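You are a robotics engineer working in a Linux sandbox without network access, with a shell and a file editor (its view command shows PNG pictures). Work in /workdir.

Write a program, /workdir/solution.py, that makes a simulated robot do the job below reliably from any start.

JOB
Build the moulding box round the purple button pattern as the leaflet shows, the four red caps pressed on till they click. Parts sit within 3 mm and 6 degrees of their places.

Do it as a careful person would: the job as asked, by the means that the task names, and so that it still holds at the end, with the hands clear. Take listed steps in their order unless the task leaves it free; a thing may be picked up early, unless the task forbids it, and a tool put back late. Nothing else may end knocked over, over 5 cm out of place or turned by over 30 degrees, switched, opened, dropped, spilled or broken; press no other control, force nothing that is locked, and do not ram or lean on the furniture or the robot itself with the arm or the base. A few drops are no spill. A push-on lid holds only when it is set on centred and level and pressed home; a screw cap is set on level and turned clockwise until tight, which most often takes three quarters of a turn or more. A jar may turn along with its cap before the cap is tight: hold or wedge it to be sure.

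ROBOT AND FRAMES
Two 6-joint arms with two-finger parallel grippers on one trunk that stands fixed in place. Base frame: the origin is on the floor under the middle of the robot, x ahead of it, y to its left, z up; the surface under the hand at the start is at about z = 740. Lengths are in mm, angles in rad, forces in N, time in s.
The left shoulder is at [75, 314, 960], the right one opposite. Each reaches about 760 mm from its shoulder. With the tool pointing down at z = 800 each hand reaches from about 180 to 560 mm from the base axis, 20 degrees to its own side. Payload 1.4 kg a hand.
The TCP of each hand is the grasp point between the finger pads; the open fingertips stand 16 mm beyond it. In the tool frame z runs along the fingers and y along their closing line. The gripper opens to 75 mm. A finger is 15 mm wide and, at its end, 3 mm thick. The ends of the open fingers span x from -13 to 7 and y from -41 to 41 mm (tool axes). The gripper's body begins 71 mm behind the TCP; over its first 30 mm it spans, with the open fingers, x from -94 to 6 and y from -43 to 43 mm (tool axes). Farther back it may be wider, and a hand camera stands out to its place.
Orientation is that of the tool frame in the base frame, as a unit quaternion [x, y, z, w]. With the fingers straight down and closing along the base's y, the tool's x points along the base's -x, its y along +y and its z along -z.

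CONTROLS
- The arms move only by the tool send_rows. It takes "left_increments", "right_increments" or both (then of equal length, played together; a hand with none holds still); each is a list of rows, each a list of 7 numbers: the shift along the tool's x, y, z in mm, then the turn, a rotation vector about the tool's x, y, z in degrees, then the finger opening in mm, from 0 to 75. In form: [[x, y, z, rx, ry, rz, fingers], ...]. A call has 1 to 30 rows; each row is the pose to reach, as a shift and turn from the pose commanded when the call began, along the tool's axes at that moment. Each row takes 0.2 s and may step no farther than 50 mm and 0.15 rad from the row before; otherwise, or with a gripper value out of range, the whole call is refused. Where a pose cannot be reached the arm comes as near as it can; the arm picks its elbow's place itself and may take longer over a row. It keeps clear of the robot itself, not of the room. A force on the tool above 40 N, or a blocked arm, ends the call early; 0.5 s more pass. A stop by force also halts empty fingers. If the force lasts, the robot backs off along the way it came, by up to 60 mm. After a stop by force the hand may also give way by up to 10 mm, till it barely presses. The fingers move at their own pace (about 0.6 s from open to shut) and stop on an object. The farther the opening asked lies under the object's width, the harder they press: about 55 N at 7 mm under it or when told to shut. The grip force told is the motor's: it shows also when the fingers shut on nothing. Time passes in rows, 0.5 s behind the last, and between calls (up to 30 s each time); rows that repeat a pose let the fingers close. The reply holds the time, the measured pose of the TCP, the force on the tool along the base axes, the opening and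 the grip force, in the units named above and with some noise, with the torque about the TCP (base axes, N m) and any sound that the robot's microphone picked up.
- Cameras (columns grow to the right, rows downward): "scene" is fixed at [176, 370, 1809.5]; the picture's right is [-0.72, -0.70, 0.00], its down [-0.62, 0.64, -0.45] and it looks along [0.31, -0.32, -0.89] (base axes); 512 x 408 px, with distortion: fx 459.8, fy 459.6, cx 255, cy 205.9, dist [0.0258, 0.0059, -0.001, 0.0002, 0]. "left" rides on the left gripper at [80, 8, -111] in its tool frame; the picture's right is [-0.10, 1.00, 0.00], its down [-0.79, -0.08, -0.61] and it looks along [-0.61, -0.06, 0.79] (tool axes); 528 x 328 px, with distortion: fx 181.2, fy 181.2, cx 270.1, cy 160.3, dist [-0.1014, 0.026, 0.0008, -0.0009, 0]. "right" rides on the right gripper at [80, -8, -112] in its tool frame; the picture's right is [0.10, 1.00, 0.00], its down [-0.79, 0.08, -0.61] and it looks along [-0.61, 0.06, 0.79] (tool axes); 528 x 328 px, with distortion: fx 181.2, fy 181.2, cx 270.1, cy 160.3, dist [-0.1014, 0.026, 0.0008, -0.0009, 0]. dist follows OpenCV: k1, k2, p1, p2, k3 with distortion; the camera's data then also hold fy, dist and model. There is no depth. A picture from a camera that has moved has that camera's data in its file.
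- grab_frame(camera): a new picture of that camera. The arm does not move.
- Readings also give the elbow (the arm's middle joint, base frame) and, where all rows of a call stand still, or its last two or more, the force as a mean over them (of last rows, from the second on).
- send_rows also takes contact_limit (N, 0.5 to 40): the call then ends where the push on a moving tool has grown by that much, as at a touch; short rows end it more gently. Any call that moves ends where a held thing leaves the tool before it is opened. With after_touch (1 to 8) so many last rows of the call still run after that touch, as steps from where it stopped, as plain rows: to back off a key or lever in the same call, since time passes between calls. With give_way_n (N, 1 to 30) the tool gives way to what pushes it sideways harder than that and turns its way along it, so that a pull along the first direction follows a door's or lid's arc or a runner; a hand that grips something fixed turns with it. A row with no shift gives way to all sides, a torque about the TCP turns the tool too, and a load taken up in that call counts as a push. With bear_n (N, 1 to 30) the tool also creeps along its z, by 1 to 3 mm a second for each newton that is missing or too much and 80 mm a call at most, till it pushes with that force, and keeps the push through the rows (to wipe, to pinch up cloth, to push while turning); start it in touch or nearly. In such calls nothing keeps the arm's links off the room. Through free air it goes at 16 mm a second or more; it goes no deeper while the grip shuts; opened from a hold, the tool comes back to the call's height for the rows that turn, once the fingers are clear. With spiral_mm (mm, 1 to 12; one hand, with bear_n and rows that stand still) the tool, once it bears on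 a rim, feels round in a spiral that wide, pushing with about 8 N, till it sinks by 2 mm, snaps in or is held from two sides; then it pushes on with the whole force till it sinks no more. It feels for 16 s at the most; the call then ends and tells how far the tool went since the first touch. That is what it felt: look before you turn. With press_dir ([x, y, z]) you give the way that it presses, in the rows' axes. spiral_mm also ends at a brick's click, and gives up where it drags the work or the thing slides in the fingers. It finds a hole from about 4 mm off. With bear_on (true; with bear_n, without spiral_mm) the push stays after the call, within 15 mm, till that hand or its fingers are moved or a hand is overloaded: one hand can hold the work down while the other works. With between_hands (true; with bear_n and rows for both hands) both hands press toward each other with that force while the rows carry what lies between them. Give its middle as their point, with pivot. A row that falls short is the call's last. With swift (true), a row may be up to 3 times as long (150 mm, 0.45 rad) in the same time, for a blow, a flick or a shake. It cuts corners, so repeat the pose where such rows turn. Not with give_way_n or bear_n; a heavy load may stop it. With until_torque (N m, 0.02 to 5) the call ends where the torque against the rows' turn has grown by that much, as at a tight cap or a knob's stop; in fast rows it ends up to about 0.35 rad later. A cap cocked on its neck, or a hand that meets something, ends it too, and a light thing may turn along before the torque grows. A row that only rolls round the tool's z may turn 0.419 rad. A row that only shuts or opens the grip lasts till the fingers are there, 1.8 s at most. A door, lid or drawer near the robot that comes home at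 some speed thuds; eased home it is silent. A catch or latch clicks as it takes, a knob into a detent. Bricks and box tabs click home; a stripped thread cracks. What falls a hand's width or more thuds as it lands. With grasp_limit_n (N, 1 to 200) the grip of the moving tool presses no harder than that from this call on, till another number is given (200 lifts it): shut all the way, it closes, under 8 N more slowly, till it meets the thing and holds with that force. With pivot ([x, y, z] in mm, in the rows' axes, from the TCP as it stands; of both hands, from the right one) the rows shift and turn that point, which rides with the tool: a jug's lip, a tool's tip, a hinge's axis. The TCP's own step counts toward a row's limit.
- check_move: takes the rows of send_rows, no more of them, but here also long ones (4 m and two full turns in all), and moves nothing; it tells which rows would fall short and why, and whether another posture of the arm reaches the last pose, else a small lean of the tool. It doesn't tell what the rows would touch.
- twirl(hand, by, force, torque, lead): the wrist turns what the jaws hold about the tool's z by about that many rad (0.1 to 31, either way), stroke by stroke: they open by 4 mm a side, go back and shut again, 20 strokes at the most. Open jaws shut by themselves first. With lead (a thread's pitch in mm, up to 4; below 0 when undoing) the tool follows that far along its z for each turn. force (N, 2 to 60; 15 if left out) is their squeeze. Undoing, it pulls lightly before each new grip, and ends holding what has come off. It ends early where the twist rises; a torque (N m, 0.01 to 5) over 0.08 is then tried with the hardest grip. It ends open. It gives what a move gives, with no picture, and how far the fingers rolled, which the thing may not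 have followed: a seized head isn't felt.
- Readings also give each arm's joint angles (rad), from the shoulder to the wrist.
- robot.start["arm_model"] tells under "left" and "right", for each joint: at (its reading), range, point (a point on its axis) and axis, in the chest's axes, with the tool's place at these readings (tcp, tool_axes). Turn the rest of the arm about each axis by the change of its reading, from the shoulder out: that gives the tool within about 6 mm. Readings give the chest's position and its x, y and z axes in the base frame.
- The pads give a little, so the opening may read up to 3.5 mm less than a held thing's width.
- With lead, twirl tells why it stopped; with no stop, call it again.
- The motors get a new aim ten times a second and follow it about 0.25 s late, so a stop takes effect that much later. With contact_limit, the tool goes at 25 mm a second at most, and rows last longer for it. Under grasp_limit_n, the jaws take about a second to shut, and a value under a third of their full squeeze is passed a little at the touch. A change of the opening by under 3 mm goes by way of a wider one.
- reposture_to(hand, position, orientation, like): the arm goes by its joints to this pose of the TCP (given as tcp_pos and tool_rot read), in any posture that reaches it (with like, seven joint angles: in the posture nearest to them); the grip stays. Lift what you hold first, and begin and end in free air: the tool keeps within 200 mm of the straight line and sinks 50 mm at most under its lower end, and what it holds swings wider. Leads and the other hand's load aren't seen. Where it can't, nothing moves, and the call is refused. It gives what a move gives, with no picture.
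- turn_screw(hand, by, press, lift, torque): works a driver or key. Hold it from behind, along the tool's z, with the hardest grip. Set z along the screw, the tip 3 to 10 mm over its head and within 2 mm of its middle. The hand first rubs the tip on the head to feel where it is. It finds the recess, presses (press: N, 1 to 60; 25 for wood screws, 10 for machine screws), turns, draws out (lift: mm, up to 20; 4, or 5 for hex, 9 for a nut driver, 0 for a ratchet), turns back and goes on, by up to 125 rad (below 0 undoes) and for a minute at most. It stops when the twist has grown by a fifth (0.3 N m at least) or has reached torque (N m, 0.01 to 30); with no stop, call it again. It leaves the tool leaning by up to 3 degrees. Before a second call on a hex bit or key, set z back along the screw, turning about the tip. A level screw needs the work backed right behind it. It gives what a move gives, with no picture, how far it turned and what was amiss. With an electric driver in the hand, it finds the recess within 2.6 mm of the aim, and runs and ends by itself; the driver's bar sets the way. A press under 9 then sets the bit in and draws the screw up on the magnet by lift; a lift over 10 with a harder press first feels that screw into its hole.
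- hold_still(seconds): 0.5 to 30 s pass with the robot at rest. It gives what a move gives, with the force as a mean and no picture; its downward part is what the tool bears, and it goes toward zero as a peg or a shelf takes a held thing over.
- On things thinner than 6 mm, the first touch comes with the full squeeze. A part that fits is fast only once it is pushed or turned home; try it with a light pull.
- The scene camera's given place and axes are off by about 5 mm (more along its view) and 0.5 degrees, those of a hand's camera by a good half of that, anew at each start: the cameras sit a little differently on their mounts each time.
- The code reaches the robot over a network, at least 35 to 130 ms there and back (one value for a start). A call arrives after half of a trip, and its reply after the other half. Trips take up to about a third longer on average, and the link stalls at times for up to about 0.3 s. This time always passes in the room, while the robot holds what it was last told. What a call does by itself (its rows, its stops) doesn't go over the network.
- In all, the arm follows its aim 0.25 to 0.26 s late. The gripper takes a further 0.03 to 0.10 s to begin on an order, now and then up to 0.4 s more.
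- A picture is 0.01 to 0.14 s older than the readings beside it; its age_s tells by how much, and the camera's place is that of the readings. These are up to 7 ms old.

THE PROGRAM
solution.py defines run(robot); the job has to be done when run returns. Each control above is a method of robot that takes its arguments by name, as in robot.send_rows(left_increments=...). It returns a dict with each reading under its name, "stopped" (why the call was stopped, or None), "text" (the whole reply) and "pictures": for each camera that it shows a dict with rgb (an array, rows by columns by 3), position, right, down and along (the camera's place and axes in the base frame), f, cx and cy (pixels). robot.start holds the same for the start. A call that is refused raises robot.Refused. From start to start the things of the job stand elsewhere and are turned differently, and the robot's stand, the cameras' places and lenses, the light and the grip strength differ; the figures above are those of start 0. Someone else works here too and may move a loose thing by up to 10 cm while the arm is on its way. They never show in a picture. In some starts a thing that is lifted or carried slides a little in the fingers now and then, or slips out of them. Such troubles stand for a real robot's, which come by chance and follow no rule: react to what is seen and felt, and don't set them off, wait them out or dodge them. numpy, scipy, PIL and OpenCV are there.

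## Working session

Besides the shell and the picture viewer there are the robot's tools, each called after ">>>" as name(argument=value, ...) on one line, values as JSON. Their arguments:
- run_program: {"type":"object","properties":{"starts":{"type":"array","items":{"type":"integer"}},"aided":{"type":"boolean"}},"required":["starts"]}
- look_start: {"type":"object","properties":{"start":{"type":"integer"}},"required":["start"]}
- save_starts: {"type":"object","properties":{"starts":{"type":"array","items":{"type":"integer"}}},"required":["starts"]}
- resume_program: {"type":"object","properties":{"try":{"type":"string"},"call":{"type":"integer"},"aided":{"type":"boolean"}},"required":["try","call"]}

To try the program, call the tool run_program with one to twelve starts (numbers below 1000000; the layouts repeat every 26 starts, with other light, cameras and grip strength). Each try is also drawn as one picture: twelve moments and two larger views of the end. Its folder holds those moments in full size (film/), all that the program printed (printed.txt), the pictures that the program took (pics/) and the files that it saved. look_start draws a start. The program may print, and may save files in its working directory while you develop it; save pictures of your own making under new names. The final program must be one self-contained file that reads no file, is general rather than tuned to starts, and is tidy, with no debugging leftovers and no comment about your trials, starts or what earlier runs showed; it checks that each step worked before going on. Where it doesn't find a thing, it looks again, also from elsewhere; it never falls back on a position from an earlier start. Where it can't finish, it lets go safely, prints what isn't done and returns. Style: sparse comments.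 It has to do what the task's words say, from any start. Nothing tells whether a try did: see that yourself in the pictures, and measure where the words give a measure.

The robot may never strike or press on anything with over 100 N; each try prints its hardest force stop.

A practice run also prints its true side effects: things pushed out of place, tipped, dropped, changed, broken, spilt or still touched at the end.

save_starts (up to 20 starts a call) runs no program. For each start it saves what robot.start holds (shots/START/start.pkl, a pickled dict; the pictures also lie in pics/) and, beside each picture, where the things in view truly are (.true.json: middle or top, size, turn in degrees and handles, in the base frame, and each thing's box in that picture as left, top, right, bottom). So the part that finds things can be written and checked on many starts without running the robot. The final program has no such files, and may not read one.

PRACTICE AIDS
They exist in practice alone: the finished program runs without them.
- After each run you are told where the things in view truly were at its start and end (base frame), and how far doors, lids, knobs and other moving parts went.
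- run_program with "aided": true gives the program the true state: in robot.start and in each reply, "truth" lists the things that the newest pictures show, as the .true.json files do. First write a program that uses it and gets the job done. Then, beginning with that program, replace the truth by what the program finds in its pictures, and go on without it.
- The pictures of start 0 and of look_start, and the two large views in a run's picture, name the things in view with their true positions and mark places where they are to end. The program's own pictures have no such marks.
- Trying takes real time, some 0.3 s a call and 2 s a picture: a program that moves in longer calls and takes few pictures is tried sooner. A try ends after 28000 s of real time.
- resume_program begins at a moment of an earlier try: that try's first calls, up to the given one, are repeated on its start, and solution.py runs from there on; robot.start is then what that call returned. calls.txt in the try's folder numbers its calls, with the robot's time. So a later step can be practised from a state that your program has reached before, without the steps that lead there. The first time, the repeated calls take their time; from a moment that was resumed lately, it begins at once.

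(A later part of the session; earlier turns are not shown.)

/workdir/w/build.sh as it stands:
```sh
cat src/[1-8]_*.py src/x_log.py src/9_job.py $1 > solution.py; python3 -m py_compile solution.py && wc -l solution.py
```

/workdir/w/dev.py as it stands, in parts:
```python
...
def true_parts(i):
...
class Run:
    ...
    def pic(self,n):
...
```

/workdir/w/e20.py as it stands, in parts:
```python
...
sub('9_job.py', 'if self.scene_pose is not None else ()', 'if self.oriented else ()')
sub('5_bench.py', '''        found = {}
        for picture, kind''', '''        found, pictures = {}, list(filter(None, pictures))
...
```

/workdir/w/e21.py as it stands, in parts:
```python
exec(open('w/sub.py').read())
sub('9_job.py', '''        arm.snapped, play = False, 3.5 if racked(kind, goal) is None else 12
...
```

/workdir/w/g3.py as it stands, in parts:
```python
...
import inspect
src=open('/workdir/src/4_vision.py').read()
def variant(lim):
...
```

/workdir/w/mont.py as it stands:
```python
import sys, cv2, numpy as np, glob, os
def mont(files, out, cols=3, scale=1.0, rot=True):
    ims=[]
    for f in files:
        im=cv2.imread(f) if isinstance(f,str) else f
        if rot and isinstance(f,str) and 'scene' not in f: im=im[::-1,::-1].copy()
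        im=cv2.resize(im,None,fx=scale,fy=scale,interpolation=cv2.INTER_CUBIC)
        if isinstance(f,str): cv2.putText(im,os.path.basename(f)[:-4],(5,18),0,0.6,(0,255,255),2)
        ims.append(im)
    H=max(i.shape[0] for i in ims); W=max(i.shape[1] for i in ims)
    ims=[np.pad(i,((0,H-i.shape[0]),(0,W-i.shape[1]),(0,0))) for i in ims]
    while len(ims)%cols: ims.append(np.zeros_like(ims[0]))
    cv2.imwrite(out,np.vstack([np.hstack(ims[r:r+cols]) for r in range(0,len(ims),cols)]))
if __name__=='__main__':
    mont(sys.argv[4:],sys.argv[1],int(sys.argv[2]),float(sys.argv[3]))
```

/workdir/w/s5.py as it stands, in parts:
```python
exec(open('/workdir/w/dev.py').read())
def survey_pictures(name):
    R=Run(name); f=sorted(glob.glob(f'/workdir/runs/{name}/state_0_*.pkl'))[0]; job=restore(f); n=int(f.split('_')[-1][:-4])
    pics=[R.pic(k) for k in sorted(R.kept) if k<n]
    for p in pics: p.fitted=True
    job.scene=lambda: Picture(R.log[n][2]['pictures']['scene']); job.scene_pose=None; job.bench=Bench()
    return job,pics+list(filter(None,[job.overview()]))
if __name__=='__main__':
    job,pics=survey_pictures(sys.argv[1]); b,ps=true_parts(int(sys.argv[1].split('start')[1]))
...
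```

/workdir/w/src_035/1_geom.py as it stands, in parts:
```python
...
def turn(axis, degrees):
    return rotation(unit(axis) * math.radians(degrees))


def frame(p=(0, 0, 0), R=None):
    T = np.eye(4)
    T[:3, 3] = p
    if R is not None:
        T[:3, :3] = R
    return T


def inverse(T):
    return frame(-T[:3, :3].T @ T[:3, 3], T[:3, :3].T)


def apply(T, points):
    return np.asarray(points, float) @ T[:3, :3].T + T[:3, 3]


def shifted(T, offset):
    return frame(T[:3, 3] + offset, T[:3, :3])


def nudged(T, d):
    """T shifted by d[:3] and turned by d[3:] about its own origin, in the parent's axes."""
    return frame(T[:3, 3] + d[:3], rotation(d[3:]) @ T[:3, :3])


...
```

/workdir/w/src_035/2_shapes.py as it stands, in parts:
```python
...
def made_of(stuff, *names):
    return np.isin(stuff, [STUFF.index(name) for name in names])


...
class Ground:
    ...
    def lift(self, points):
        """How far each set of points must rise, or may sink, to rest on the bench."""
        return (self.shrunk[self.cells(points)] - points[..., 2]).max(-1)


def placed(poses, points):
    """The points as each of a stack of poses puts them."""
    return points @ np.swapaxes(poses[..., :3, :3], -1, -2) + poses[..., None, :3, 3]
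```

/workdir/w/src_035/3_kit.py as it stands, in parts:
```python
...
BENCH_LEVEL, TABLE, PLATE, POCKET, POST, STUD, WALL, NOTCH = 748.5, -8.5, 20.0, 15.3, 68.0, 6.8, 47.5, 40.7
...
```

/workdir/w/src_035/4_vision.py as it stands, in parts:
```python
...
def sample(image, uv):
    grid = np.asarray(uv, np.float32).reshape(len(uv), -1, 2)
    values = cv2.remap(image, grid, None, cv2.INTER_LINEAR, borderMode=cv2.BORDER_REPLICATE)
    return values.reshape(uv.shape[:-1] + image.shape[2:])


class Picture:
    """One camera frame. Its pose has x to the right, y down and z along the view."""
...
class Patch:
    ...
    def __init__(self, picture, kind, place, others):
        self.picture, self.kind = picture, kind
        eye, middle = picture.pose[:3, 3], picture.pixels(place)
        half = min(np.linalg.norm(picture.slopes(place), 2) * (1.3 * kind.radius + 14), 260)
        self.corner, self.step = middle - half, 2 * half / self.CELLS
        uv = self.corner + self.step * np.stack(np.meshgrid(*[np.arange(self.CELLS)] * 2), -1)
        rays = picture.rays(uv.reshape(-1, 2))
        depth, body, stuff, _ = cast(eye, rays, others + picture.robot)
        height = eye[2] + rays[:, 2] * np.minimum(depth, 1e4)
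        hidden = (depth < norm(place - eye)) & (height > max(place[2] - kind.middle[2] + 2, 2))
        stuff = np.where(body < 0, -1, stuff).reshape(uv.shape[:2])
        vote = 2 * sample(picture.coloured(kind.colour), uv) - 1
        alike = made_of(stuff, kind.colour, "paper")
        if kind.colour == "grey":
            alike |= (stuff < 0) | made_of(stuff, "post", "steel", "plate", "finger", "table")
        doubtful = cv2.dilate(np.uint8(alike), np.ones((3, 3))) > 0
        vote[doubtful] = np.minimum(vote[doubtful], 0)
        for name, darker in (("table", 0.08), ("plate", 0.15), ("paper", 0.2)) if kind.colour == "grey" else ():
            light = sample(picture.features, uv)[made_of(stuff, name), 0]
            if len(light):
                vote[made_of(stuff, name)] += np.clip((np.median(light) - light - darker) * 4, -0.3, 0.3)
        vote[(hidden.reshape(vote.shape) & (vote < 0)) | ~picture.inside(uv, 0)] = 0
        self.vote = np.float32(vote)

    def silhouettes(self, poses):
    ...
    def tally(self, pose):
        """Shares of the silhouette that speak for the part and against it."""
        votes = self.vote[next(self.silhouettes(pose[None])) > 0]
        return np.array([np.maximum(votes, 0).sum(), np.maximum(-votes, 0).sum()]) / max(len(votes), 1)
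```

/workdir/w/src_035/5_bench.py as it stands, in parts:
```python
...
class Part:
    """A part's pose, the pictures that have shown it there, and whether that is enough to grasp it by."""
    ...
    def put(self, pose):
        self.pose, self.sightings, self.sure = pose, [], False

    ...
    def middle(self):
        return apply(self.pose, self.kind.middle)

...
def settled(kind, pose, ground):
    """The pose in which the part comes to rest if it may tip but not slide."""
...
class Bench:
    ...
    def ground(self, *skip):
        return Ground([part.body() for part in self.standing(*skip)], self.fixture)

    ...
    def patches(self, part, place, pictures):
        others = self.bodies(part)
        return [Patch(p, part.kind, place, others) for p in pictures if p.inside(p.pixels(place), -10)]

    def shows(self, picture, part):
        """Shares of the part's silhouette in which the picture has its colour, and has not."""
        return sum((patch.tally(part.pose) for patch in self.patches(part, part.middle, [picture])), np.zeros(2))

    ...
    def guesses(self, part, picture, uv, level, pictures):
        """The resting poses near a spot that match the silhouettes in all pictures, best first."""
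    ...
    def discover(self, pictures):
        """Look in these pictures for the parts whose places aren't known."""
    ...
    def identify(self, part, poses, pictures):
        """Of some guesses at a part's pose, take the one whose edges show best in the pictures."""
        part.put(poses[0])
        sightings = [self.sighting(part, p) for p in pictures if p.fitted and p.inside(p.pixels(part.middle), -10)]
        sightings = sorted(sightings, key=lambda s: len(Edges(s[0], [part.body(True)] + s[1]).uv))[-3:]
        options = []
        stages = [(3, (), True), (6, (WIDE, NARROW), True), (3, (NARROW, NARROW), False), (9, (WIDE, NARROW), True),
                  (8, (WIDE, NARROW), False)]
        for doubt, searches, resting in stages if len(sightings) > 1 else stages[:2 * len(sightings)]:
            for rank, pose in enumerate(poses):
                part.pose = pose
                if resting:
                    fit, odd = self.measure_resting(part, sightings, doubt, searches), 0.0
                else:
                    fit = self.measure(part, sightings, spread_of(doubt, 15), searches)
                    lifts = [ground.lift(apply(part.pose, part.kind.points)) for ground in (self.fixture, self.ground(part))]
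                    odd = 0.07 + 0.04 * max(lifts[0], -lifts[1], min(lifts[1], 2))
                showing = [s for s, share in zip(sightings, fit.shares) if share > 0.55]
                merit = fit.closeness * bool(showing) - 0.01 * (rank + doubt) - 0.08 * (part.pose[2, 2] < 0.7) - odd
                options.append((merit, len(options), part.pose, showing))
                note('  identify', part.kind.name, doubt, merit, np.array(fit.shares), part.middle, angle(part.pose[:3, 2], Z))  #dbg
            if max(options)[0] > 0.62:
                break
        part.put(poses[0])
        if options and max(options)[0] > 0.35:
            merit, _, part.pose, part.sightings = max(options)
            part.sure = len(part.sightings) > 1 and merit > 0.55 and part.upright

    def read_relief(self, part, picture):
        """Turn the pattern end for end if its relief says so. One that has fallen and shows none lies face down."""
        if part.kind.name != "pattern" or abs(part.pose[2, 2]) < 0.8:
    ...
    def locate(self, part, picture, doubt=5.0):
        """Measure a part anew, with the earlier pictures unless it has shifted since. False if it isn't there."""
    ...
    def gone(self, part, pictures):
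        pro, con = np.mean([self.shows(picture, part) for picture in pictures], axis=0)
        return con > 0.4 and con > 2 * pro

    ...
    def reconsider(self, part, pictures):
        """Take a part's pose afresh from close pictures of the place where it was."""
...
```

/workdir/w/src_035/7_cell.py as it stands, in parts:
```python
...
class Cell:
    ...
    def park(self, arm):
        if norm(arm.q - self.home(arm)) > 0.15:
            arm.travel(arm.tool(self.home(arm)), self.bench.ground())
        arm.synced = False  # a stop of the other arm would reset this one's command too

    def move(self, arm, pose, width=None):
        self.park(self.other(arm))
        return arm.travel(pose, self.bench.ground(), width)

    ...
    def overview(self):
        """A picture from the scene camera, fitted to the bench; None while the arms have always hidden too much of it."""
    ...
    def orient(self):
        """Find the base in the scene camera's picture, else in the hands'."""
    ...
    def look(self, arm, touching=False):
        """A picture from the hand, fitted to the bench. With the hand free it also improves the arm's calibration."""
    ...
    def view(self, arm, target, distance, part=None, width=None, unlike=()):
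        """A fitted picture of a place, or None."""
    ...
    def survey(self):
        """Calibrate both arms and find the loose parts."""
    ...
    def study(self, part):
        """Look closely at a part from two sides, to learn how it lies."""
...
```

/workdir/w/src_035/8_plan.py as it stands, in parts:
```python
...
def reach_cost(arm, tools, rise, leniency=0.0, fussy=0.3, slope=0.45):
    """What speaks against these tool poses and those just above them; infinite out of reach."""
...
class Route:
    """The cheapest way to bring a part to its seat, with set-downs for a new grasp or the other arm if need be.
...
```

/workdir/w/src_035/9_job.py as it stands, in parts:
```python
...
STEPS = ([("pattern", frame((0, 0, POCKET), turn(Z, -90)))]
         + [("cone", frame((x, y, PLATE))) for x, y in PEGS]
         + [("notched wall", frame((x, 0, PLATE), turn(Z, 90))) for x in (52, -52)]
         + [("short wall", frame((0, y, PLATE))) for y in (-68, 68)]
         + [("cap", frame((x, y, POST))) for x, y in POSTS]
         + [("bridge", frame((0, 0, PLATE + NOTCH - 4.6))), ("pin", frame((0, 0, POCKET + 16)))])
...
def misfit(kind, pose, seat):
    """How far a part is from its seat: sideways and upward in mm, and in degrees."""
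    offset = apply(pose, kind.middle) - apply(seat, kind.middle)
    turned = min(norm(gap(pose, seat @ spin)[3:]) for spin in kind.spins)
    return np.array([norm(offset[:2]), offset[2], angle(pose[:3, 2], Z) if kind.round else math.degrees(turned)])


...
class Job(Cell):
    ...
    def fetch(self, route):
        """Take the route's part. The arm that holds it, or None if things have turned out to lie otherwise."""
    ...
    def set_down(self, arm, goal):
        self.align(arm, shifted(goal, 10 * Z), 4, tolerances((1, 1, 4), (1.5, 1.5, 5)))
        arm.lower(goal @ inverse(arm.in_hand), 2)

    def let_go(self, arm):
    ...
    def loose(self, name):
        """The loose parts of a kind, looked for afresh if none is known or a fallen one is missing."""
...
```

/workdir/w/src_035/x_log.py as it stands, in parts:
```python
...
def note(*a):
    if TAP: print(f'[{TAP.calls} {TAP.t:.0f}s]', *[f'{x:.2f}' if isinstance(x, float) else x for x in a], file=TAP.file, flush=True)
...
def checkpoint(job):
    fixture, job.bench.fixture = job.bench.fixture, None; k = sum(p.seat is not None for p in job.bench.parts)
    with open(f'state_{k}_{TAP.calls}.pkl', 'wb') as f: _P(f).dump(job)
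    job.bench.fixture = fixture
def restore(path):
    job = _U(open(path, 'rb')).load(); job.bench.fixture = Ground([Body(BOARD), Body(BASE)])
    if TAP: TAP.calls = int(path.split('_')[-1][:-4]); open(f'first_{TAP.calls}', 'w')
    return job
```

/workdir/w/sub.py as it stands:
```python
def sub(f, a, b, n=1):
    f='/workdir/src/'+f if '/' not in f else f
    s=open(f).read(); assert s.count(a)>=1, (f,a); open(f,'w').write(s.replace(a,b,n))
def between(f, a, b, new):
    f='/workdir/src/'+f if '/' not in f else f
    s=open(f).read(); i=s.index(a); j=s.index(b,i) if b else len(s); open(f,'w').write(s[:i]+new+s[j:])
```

View /workdir/w/a.png

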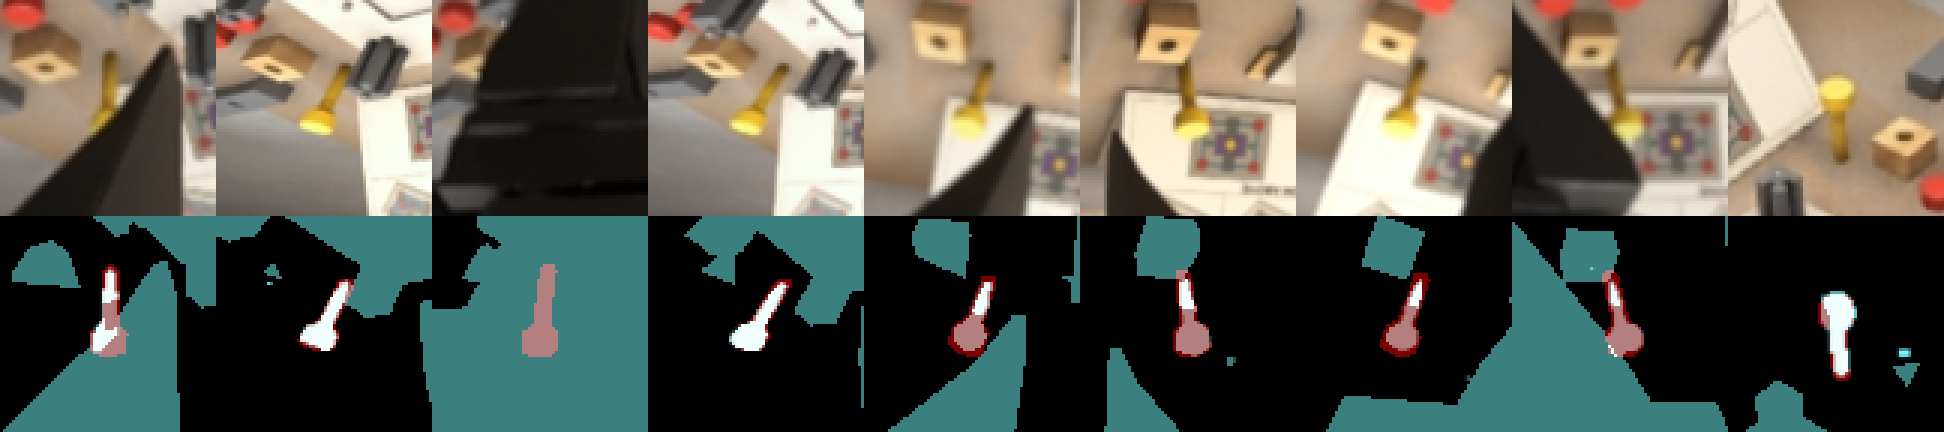

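```bash
cd /workdir; cat > w/d6.py <<'EOF'


def _build(self):
    self.orient(); self.survey(); bench = self.bench
    rng = np.random.default_rng(int(self.robot.start['pictures']['left']['rgb'].sum()))
    part = self.loose('bridge')[0]
    for k in range(2):
        for _ in range(4):
            if not part.sure: self.study(part)
            route = Route(self.arms, part, bench.ground(part), STEPS[-2][1])
            if arm := self.fetch(route): break
        goals = np.array([frame((rng.uniform(-130, 80), rng.uniform(-480, -440), TABLE), turn(Z, rng.uniform(0, 360))) for _ in range(200)])
        cost = reach_cost(arm, goals @ inverse(arm.in_hand), 25) + 3 * rng.random(200) + 100 * (bench.ground().lift(placed(goals, part.kind.points * [1.2, 2, 1])) > 0.5)
        goal = goals[cost.argmin()]
        self.move(arm, shifted(goal @ inverse(arm.in_hand), 18 * Z)); self.set_down(arm, goal); self.let_go(arm)
        part.pose = settled(part.kind, part.pose, bench.ground(part)); bench.locate(part, self.look(arm))
        note('SURVEY')
        for a in self.arms:
            for target, width in zip(self.SURVEY[a.side], (75, 40, 8, 24)): self.view(a, (*target, 10), 300, width=width)
        self.park(self.arms[1]); self.overview(); note('SCENE'); checkpoint(self)
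        pose = part.pose; self.study(part)
        if part.pose is None: part.put(pose); part.sure = True
Job.build = _build
EOF
sh w/build.sh w/d6.py
```

```text
2599 solution.py
```

>>> run_program(starts=[148,156,159,160,164,167,170], aided=true)

```text
start 148: the program ran to its end; ended at 335 s after 219 calls; force stops 0; side effects: none; picture: runs/036_start148/film.png
truly, at the start (base frame, mm): purple button pattern middle [452.0, 155.0, 758.0], turned 18.0 degrees; green locating cone middle [512.0, 245.0, 759.0], turned -9.0 degrees; notched mould wall middle [645.0, 175.0, 773.0], turned -90.0 degrees; short mould wall middle [525.0, 175.0, 773.0], turned -90.0 degrees; green locating cone middle [504.0, -63.0, 759.0], turned -115.0 degrees; notched mould wall middle [705.0, 175.0, 773.0], turned -90.0 degrees; short mould wall middle [585.0, 175.0, 773.0], turned -90.0 degrees; grey sprue bridge middle [703.0, -460.0, 755.0], turned 21.0 degrees; yellow sprue pin middle [492.0, -310.0, 784.0], turned 57.0 degrees; red post cap middle [551.0, -378.0, 756.0], turned 6.0 degrees; red post cap middle [537.0, -212.0, 756.0], turned -167.0 degrees; red post cap middle [702.0, -318.0, 756.0], turned -40.0 degrees; red post cap middle [409.0, -245.0, 753.0], turned 8.0 degrees; slotted mould base middle [615.0, -70.0, 786.0], turned -90.0 degrees; mould work board middle [680.0, -70.0, 757.0], turned -90.0 degrees
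truly, at the end (base frame, mm): purple button pattern middle [452.0, 155.0, 758.0], turned 18.0 degrees; green locating cone middle [512.0, 245.0, 759.0], turned -9.0 degrees; notched mould wall middle [645.0, 175.0, 773.0], turned -90.0 degrees; short mould wall middle [525.0, 175.0, 773.0], turned -90.0 degrees; green locating cone middle [504.0, -63.0, 759.0], turned -115.0 degrees; notched mould wall middle [705.0, 175.0, 773.0], turned -90.0 degrees; short mould wall middle [585.0, 175.0, 773.0], turned -90.0 degrees; grey sprue bridge middle [608.0, -530.0, 750.0], turned 49.0 degrees; yellow sprue pin middle [492.0, -310.0, 784.0], turned 57.0 degrees; red post cap middle [551.0, -378.0, 756.0], turned 6.0 degrees; red post cap middle [537.0, -212.0, 756.0], turned -167.0 degrees; red post cap middle [702.0, -318.0, 756.0], turned -40.0 degrees; red post cap middle [409.0, -245.0, 753.0], turned 8.0 degrees
Not done: pattern, cone, cone, notched wall, notched wall, short wall, short wall, cap, cap, cap, cap, bridge, pin
cpu 21 calls 219

start 156: the program ran to its end; ended at 266 s after 167 calls; force stops 0; side effects: none; picture: runs/036_start156/film.png
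truly, at the start (base frame, mm): purple button pattern middle [369.0, 282.0, 758.0], turned 179.0 degrees; green locating cone middle [517.0, 275.0, 759.0], turned -149.0 degrees; notched mould wall middle [545.0, 275.0, 773.0], turned -90.0 degrees; short mould wall middle [425.0, 275.0, 773.0], turned -90.0 degrees; green locating cone middle [322.0, 135.0, 759.0], turned -106.0 degrees; notched mould wall middle [605.0, 275.0, 773.0], turned -90.0 degrees; short mould wall middle [485.0, 275.0, 773.0], turned -90.0 degrees; grey sprue bridge middle [370.0, -242.0, 759.0], turned -23.0 degrees; yellow sprue pin middle [521.0, -179.0, 784.0], turned -17.0 degrees; red post cap middle [569.0, -320.0, 756.0], turned -137.0 degrees; red post cap middle [323.0, 30.0, 756.0], turned -59.0 degrees; red post cap middle [605.0, -122.0, 756.0], turned -31.0 degrees; red post cap middle [351.0, -27.0, 756.0], turned -139.0 degrees; slotted mould base middle [515.0, 30.0, 786.0], turned -90.0 degrees; mould work board middle [580.0, 30.0, 757.0], turned -90.0 degrees
truly, at the end (base frame, mm): purple button pattern middle [369.0, 282.0, 758.0], turned 179.0 degrees; green locating cone middle [517.0, 275.0, 759.0], turned -149.0 degrees; notched mould wall middle [545.0, 275.0, 773.0], turned -90.0 degrees; short mould wall middle [425.0, 275.0, 773.0], turned -90.0 degrees; green locating cone middle [322.0, 135.0, 759.0], turned -106.0 degrees; notched mould wall middle [605.0, 275.0, 773.0], turned -90.0 degrees; short mould wall middle [485.0, 275.0, 773.0], turned -90.0 degrees; grey sprue bridge middle [530.0, -442.0, 750.0], turned -71.0 degrees; yellow sprue pin middle [521.0, -179.0, 784.0], turned -17.0 degrees; red post cap middle [569.0, -320.0, 756.0], turned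 -137.0 degrees; red post cap middle [323.0, 30.0, 756.0], turned -59.0 degrees; red post cap middle [605.0, -122.0, 756.0], turned -31.0 degrees; red post cap middle [351.0, -27.0, 756.0], turned -139.0 degrees
Not done: pattern, cone, cone, notched wall, notched wall, short wall, short wall, cap, cap, cap, cap, bridge, pin
cpu 21 calls 167

start 159: the program ran to its end; ended at 267 s after 169 calls; force stops 0; side effects: none; picture: runs/036_start159/film.png
truly, at the start (base frame, mm): purple button pattern middle [328.0, -49.0, 758.0], turned -3.0 degrees; green locating cone middle [381.0, 55.0, 759.0], turned 152.0 degrees; notched mould wall middle [545.0, 175.0, 773.0], turned -90.0 degrees; short mould wall middle [425.0, 175.0, 773.0], turned -90.0 degrees; green locating cone middle [606.0, -194.0, 759.0], turned 150.0 degrees; notched mould wall middle [605.0, 175.0, 773.0], turned -90.0 degrees; short mould wall middle [485.0, 175.0, 773.0], turned -90.0 degrees; grey sprue bridge middle [383.0, -427.0, 759.0], turned -114.0 degrees; yellow sprue pin middle [556.0, -327.0, 784.0], turned 97.0 degrees; red post cap middle [472.0, -216.0, 756.0], turned 95.0 degrees; red post cap middle [387.0, -206.0, 756.0], turned -86.0 degrees; red post cap middle [486.0, -285.0, 756.0], turned 104.0 degrees; red post cap middle [621.0, -320.0, 756.0], turned 98.0 degrees
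truly, at the end (base frame, mm): purple button pattern middle [328.0, -49.0, 758.0], turned -3.0 degrees; green locating cone middle [381.0, 55.0, 759.0], turned 152.0 degrees; notched mould wall middle [545.0, 175.0, 773.0], turned -90.0 degrees; short mould wall middle [425.0, 175.0, 773.0], turned -90.0 degrees; green locating cone middle [606.0, -194.0, 759.0], turned 150.0 degrees; notched mould wall middle [605.0, 175.0, 773.0], turned -90.0 degrees; short mould wall middle [485.0, 175.0, 773.0], turned -90.0 degrees; grey sprue bridge middle [485.0, -526.0, 750.0], turned 14.0 degrees; yellow sprue pin middle [556.0, -327.0, 784.0], turned 97.0 degrees; red post cap middle [472.0, -216.0, 756.0], turned 95.0 degrees; red post cap middle [387.0, -206.0, 756.0], turned -86.0 degrees; red post cap middle [486.0, -285.0, 756.0], turned 104.0 degrees; red post cap middle [621.0, -320.0, 756.0], turned 98.0 degrees
Not done: pattern, cone, cone, notched wall, notched wall, short wall, short wall, cap, cap, cap, cap, bridge, pin
cpu 16 calls 169

start 160: the program ran to its end; ended at 272 s after 166 calls; force stops 0; side effects: none; picture: runs/036_start160/film.png
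truly, at the start (base frame, mm): purple button pattern middle [415.0, -20.0, 758.0], turned -90.0 degrees; green locating cone middle [691.0, 267.0, 759.0], turned -113.0 degrees; notched mould wall middle [595.0, 225.0, 773.0], turned -90.0 degrees; short mould wall middle [475.0, 225.0, 773.0], turned -90.0 degrees; green locating cone middle [423.0, -285.0, 759.0], turned -65.0 degrees; notched mould wall middle [655.0, 225.0, 773.0], turned -90.0 degrees; short mould wall middle [535.0, 225.0, 773.0], turned -90.0 degrees; grey sprue bridge middle [570.0, -308.0, 759.0], turned 111.0 degrees; yellow sprue pin middle [349.0, -53.0, 775.0], turned 152.0 degrees; red post cap middle [706.0, -289.0, 756.0], turned 170.0 degrees; red post cap middle [677.0, -369.0, 756.0], turned -56.0 degrees; red post cap middle [404.0, -198.0, 756.0], turned 138.0 degrees; red post cap middle [427.0, -143.0, 756.0], turned 140.0 degrees
truly, at the end (base frame, mm): purple button pattern middle [415.0, -20.0, 758.0], turned -90.0 degrees; green locating cone middle [691.0, 267.0, 759.0], turned -113.0 degrees; notched mould wall middle [595.0, 225.0, 773.0], turned -90.0 degrees; short mould wall middle [475.0, 225.0, 773.0], turned -90.0 degrees; green locating cone middle [423.0, -285.0, 759.0], turned -65.0 degrees; notched mould wall middle [655.0, 225.0, 773.0], turned -90.0 degrees; short mould wall middle [535.0, 225.0, 773.0], turned -90.0 degrees; grey sprue bridge middle [569.0, -465.0, 750.0], turned 104.0 degrees; yellow sprue pin middle [349.0, -53.0, 775.0], turned 152.0 degrees; red post cap middle [706.0, -289.0, 756.0], turned 170.0 degrees; red post cap middle [677.0, -369.0, 756.0], turned -56.0 degrees; red post cap middle [404.0, -198.0, 756.0], turned 138.0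 degrees; red post cap middle [427.0, -143.0, 756.0], turned 140.0 degrees
Not done: pattern, cone, cone, notched wall, notched wall, short wall, short wall, cap, cap, cap, cap, bridge, pin
cpu 18 calls 166

start 164: the program ran to its end; ended at 288 s after 172 calls; force stops 0; side effects: none; picture: runs/036_start164/film.png
truly, at the start (base frame, mm): purple button pattern middle [413.0, 187.0, 758.0], turned -105.0 degrees; green locating cone middle [406.0, 280.0, 759.0], turned -119.0 degrees; notched mould wall middle [595.0, 375.0, 773.0], turned -90.0 degrees; short mould wall middle [475.0, 375.0, 773.0], turned -90.0 degrees; green locating cone middle [520.0, -231.0, 759.0], turned -63.0 degrees; notched mould wall middle [655.0, 375.0, 773.0], turned -90.0 degrees; short mould wall middle [535.0, 375.0, 773.0], turned -90.0 degrees; grey sprue bridge middle [611.0, -205.0, 756.0], turned 165.0 degrees; yellow sprue pin middle [483.0, -153.0, 784.0], turned 63.0 degrees; red post cap middle [440.0, -34.0, 756.0], turned -153.0 degrees; red post cap middle [452.0, -100.0, 756.0], turned 94.0 degrees; red post cap middle [526.0, -102.0, 756.0], turned 149.0 degrees; red post cap middle [649.0, -16.0, 756.0], turned -99.0 degrees; slotted mould base middle [565.0, 130.0, 786.0], turned -90.0 degrees; mould work board middle [630.0, 130.0, 757.0], turned -90.0 degrees
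truly, at the end (base frame, mm): purple button pattern middle [413.0, 187.0, 758.0], turned -105.0 degrees; green locating cone middle [406.0, 280.0, 759.0], turned -119.0 degrees; notched mould wall middle [595.0, 375.0, 773.0], turned -90.0 degrees; short mould wall middle [475.0, 375.0, 773.0], turned -90.0 degrees; green locating cone middle [520.0, -231.0, 759.0], turned -63.0 degrees; notched mould wall middle [655.0, 375.0, 773.0], turned -90.0 degrees; short mould wall middle [535.0, 375.0, 773.0], turned -90.0 degrees; grey sprue bridge middle [448.0, -335.0, 750.0], turned 137.0 degrees; yellow sprue pin middle [483.0, -153.0, 784.0], turned 63.0 degrees; red post cap middle [440.0, -34.0, 756.0], turned -153.0 degrees; red post cap middle [452.0, -100.0, 756.0], turned 94.0 degrees; red post cap middle [526.0, -102.0, 756.0], turned 149.0 degrees; red post cap middle [649.0, -16.0, 756.0], turned -99.0 degrees
Not done: pattern, cone, cone, notched wall, notched wall, short wall, short wall, cap, cap, cap, cap, bridge, pin
cpu 17 calls 172

start 167: the program ran to its end; ended at 263 s after 169 calls; force stops 0; side effects: none; picture: runs/036_start167/film.png
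truly, at the start (base frame, mm): purple button pattern middle [315.0, -20.0, 758.0], turned -90.0 degrees; green locating cone middle [253.0, -147.0, 750.0], turned -173.0 degrees; notched mould wall middle [495.0, 225.0, 773.0], turned -90.0 degrees; short mould wall middle [375.0, 225.0, 773.0], turned -90.0 degrees; green locating cone middle [456.0, -215.0, 759.0], turned -134.0 degrees; notched mould wall middle [555.0, 225.0, 773.0], turned -90.0 degrees; short mould wall middle [435.0, 225.0, 773.0], turned -90.0 degrees; grey sprue bridge middle [498.0, -339.0, 757.0], turned 6.0 degrees; yellow sprue pin middle [344.0, -384.0, 784.0], turned -14.0 degrees; red post cap middle [563.0, -188.0, 756.0], turned -64.0 degrees; red post cap middle [390.0, -369.0, 756.0], turned -171.0 degrees; red post cap middle [298.0, -158.0, 756.0], turned -75.0 degrees; red post cap middle [569.0, -329.0, 756.0], turned 80.0 degrees; slotted mould base middle [465.0, -20.0, 786.0], turned -90.0 degrees; mould work board middle [530.0, -20.0, 757.0], turned -90.0 degrees; mould leaflet middle [694.0, -20.0, 882.0], turned -90.0 degrees
truly, at the end (base frame, mm): purple button pattern middle [315.0, -20.0, 758.0], turned -90.0 degrees; green locating cone middle [253.0, -147.0, 750.0], turned -173.0 degrees; notched mould wall middle [495.0, 225.0, 773.0], turned -90.0 degrees; short mould wall middle [375.0, 225.0, 773.0], turned -90.0 degrees; green locating cone middle [456.0, -215.0, 759.0], turned -134.0 degrees; notched mould wall middle [555.0, 225.0, 773.0], turned -90.0 degrees; short mould wall middle [435.0, 225.0, 773.0], turned -90.0 degrees; grey sprue bridge middle [371.0, -472.0, 750.0], turned 77.0 degrees; yellow sprue pin middle [344.0, -384.0, 784.0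], turned -14.0 degrees; red post cap middle [563.0, -188.0, 756.0], turned -64.0 degrees; red post cap middle [390.0, -369.0, 756.0], turned -171.0 degrees; red post cap middle [298.0, -158.0, 756.0], turned -75.0 degrees; red post cap middle [569.0, -329.0, 756.0], turned 80.0 degrees
Not done: pattern, cone, cone, notched wall, notched wall, short wall, short wall, cap, cap, cap, cap, bridge, pin
cpu 17 calls 169

start 170: the program ran to its end; ended at 263 s after 170 calls; force stops 0; side effects: none; picture: runs/036_start170/film.png
truly, at the start (base frame, mm): purple button pattern middle [345.0, 46.0, 758.0], turned -148.0 degrees; green locating cone middle [406.0, 246.0, 759.0], turned -97.0 degrees; notched mould wall middle [545.0, 175.0, 773.0], turned -90.0 degrees; short mould wall middle [425.0, 175.0, 773.0], turned -90.0 degrees; green locating cone middle [400.0, -208.0, 759.0], turned -65.0 degrees; notched mould wall middle [605.0, 175.0, 773.0], turned -90.0 degrees; short mould wall middle [485.0, 175.0, 773.0], turned -90.0 degrees; grey sprue bridge middle [605.0, -387.0, 757.0], turned 178.0 degrees; yellow sprue pin middle [329.0, -390.0, 784.0], turned -58.0 degrees; red post cap middle [310.0, -152.0, 754.0], turned 153.0 degrees; red post cap middle [322.0, -308.0, 756.0], turned -13.0 degrees; red post cap middle [399.0, -247.0, 756.0], turned 95.0 degrees; red post cap middle [399.0, -446.0, 753.0], turned -138.0 degrees; slotted mould base middle [515.0, -70.0, 786.0], turned -90.0 degrees; mould work board middle [580.0, -70.0, 757.0], turned -90.0 degrees; mould leaflet middle [744.0, -70.0, 882.0], turned -90.0 degrees
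truly, at the end (base frame, mm): purple button pattern middle [345.0, 46.0, 758.0], turned -148.0 degrees; green locating cone middle [406.0, 246.0, 759.0], turned -97.0 degrees; notched mould wall middle [545.0, 175.0, 773.0], turned -90.0 degrees; short mould wall middle [425.0, 175.0, 773.0], turned -90.0 degrees; green locating cone middle [400.0, -208.0, 759.0], turned -65.0 degrees; notched mould wall middle [605.0, 175.0, 773.0], turned -90.0 degrees; short mould wall middle [485.0, 175.0, 773.0], turned -90.0 degrees; grey sprue bridge middle [464.0, -538.0, 750.0], turned -178.0 degrees; yellow sprue pin middle [329.0, -390.0, 784.0], turned -58.0 degrees; red post cap middle [310.0, -152.0, 754.0], turned 153.0 degrees; red post cap middle [322.0, -308.0, 756.0], turned -13.0 degrees; red post cap middle [399.0, -247.0, 756.0], turned 95.0 degrees; red post cap middle [399.0, -446.0, 753.0], turned -138.0 degrees
Not done: pattern, cone, cone, notched wall, notched wall, short wall, short wall, cap, cap, cap, cap, bridge, pin
cpu 17 calls 170
```

```bash
cd /workdir; export OMP_NUM_THREADS=1; cat > w/s6.py <<'EOF'
exec(open('/workdir/w/dev.py').read())
def cases():
    for d in sorted(glob.glob('/workdir/runs/036_*'))+['028_start96','029_start122','034_start174']:
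        name=d.split('/')[-1]; R=Run(name); prev=None
        for f in sorted(glob.glob(f'/workdir/runs/{name}/state_0_*.pkl'),key=lambda f:int(f.split('_')[-1][:-4])):
            job=restore(f); n=int(f.split('_')[-1][:-4]); ks=sorted(R.kept)
            get=lambda ks:[R.pic(k) for k in ks]
            pics=get([k for k in ks if k<n][-8:]); close=get([k for k in ks if k>n][:2]) if name>'036' else []; empty=get(ks[4:8]) if name>'036' else []
            for p in pics+close+empty: p.fitted=True
            job.scene=lambda: Picture(R.log[n][2]['pictures']['scene']); job.scene_pose=None
            for p in job.bench.parts: p.fell=False; p.leniency=0
            part=[p for p in job.bench.parts if p.kind.name=='bridge'][0]
            if name<'036': part.pose=settled(part.kind,[p for p in true_parts(18)[1] if p.kind is part.kind][0].pose,job.bench.ground(part))
            yield f'{name}:{n}',job.bench,part,part.pose,pics+list(filter(None,[job.overview()])),close,empty
def err(part,pose):
    if part.pose is None: return '   -  '
    e=misfit(part.kind,part.pose,pose); return f'{e[0]:3.0f}/{e[2]:<3.0f}'
if __name__=='__main__':
  ims=[]
  for name,bench,part,pose,pics,close,empty in cases():
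    out=name; t=time.process_time()
    part.put(None); bench.discover(pics); out+=' all '+err(part,pose)+' single'; guesses=[]
    for p in pics[4:]:
        part.put(None); bench.discover([p]); out+=' '+err(part,pose); guesses+=[part.pose]*(part.pose is not None)
    if close:
        out+=' study'
        for g in guesses[-1:]+[nudged(pose,np.array([12,-15,0,0,0,0.2]))]:
            part.put(g); bench.reconsider(part,close); out+=' '+err(part,pose)
        part.put(pose); out+=f' gone {sum(bench.gone(part,[p]) for p in pics+close)} | {int(bench.gone(part,empty[1::2]))}'
    ghost=Part(part.kind); part.put(pose); bench.parts.append(ghost); k=0
    for p in pics+close: ghost.put(None); bench.discover([p]); k+=ghost.pose is not None; out+=f' G{ghost.middle.round()}' if ghost.pose is not None else ''
    bench.parts.remove(ghost)
    print(out,round(time.process_time()-t),flush=True)
    for p in bench.patches(part,apply(pose,part.kind.middle),[pics[5],pics[-1]]+close[:1]):
        uv=p.corner+p.step*np.stack(np.meshgrid(*[np.arange(72)]*2),-1); s=next(p.silhouettes(pose[None]))
        a=np.uint8(np.clip(sample(p.picture.rgb,uv),0,255))[...,::-1]; v=np.uint8(np.stack([127+127*p.vote]*2+[s*120+60*p.vote+60],-1))
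        ims.append(cv2.resize(np.vstack([a,v]),None,fx=2,fy=2,interpolation=0))
  mont(ims,'/workdir/w/a.png',12)
EOF
python3 w/s6.py
```

```text
036_start148:142 all   2/0   single    -      -      -    97/26    3/0   study   2/1     2/180 gone 0 | 0 5
036_start148:210 all   1/0   single   1/0      -      -   104/180   3/0   study   1/0     1/180 gone 0 | 0 G[ -49. -483.    4.] 6
036_start156:95 all   0/0   single    -      -      -    78/43    5/2   study   1/0     1/0   gone 0 | 0 7
036_start156:158 all   1/0   single    -      -      -      -     5/2   study   0/0     0/0   gone 0 | 0 2
036_start159:94 all   1/0   single    -      -      -     1/0     4/1   study   0/0     0/0   gone 0 | 0 3
036_start159:160 all   1/0   single    -      -      -     0/0     6/0   study   0/0     0/0   gone 0 | 0 3
036_start160:94 all   1/1   single    -      -      -   116/18    8/6   study   0/1     0/1   gone 0 | 0 4
036_start160:157 all   1/1   single    -      -     1/1    91/28    4/0   study   1/1     1/1   gone 0 | 0 3
036_start164:97 all   3/180 single    -      -      -    60/77     -   study 108/105   2/1   gone 0 | 0 4
036_start164:163 all   1/0   single    -      -      -     1/0      -   study   0/0     0/0   gone 0 | 0 3
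036_start167:95 all   1/0   single    -      -      -    83/21  study   1/1     1/1   gone 0 | 0 2
036_start167:160 all   1/0   single    -      -      -    58/2   study   1/1     1/1   gone 0 | 0 2
036_start170:94 all   1/0   single    -      -      -    51/31   15/1   study   1/1     1/1   gone 0 | 0 3
036_start170:158 all   1/1   single    -      -      -     1/0     8/3   study   1/1     1/1   gone 0 | 0 3
028_start96:35 all   0/1   single    -     0/1     0/1     4/177   5/1   2
029_start122:35 all    -   single    -     1/1     1/1      -     6/2   G[-183. -314.   15.] 4
034_start174:35 all    -   single    -     1/1     0/1      -     6/3   3
```

View /workdir/w/a.png

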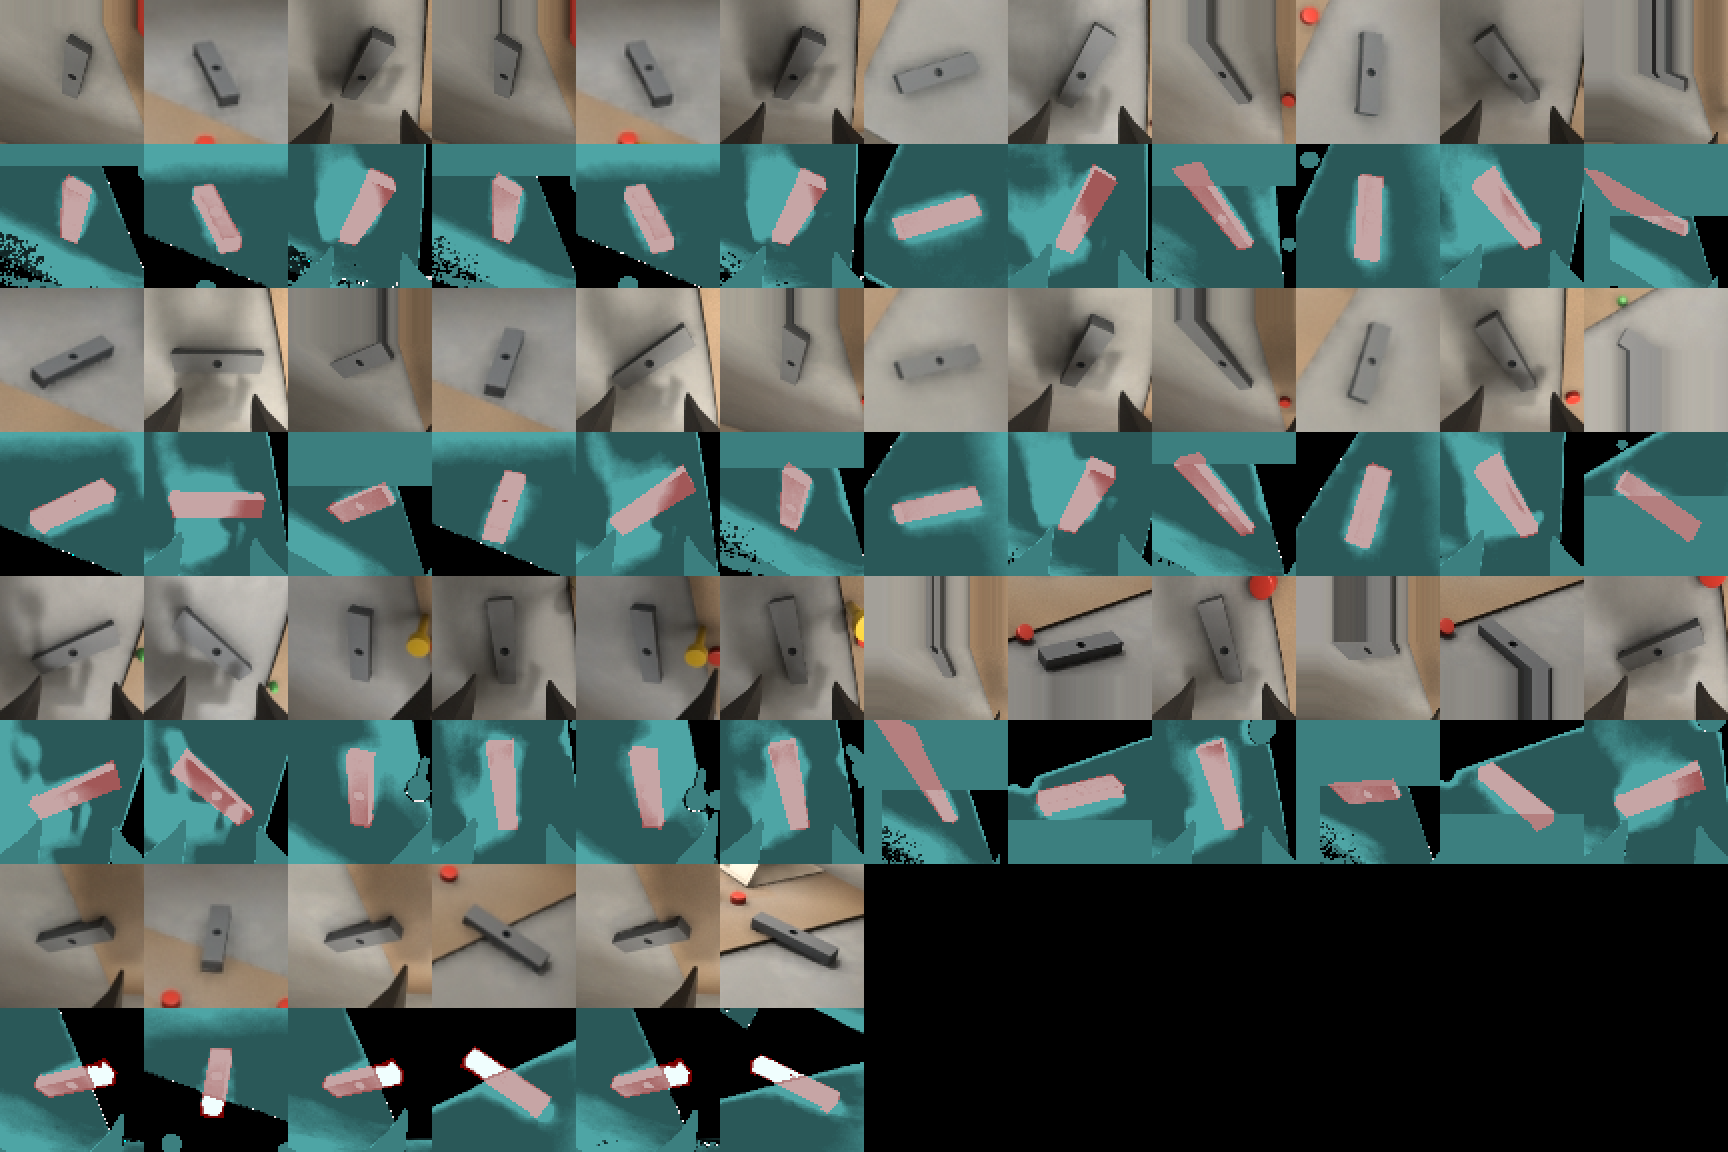

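```bash
cd /workdir; export OMP_NUM_THREADS=1; cat > w/e22.py <<'EOF'
exec(open('w/sub.py').read())
between('4_vision.py', '        for name, darker in (("table"', '        vote[(hidden.reshape', '''        for name, darker in (("table", 0.08), ("plate", 0.15), ("paper", 0.2)) if kind.colour == "grey" else ():
            light, pale = sample(picture.features, uv)[..., 0], made_of(stuff, name)
            if pale.any():
                dip = cv2.morphologyEx(np.where(pale, light, np.median(light[pale])), cv2.MORPH_BLACKHAT, np.ones((19, 19)))
                vote[pale] += np.clip((dip[pale] - darker) * 6, -0.5, 0.3)
''')
sub('4_vision.py', '''        """Shares of the silhouette that speak for the part and against it."""
        votes = self.vote[next(self.silhouettes(pose[None])) > 0]
        return np.array([np.maximum(votes, 0).sum(), np.maximum(-votes, 0).sum()]) / max(len(votes), 1)''',
'''        """Shares of the silhouette that speak for the part and, its blurred rim aside, against it."""
        inside = next(self.silhouettes(pose[None])) > 0
        votes = np.array([self.vote[inside], -cv2.dilate(self.vote, np.ones((3, 3)))[inside]])
        return np.maximum(votes, 0).sum(1) / max(inside.sum(), 1)''')
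sub('5_bench.py', '''            part.sure = len(part.sightings) > 1 and merit > 0.55 and part.upright
''', '''            part.sure = len(part.sightings) > 1 and merit > 0.55 and part.upright
        elif options and part.kind.colour == "grey" and max(self.shows(p, part)[0] for p in pictures) < 0.35:
            part.put(None)  # a shadow
''')
EOF
python3 w/e22.py; python3 w/s6.py
```

```text
036_start148:142 all   2/0   single    -      -      -      -     4/1   study   2/1     2/180 gone 0 | 0 6
036_start148:210 all   1/0   single   1/0      -      -      -     3/1   study   1/0      -   gone 0 | 0 7
036_start156:95 all   0/0   single    -      -      -      -     1/0   study   1/0     1/0   gone 0 | 0 5
036_start156:158 all   1/0   single    -      -      -     1/0     2/1   study   0/0     0/0   gone 0 | 0 2
036_start159:94 all   1/0   single    -      -      -     1/0     8/3   study   0/0     0/0   gone 0 | 0 3
036_start159:160 all   1/0   single    -      -      -     2/180   4/2   study   0/0     0/0   gone 0 | 0 3
036_start160:94 all   1/1   single    -      -      -     2/179   6/3   study   0/1     0/1   gone 0 | 0 2
036_start160:157 all   1/1   single   1/1     1/0     1/1      -     3/0   study   1/1     1/1   gone 0 | 0 2
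036_start164:97 all   2/0   single    -      -      -     2/0      -   study   2/1     2/1   gone 0 | 0 2
036_start164:163 all   1/0   single    -      -      -     1/0      -   study   0/0     0/0   gone 0 | 0 2
036_start167:95 all   1/0   single    -      -      -      -   study   1/1   gone 0 | 0 1
036_start167:160 all   1/0   single    -      -      -      -   study   1/1   gone 0 | 0 2
036_start170:94 all   1/0   single    -      -      -     1/0    19/4   study   1/1     1/1   gone 0 | 0 2
036_start170:158 all   1/1   single    -      -      -     3/180  15/12  study   1/1     1/1   gone 0 | 0 3
028_start96:35 all   0/1   single    -     0/1     0/1     3/3     5/1   2
029_start122:35 all   0/1   single    -     1/1     0/1      -     5/7   G[-166. -317.   12.] 2
034_start174:35 all   0/1   single    -     1/1     0/1      -     8/10  2
```

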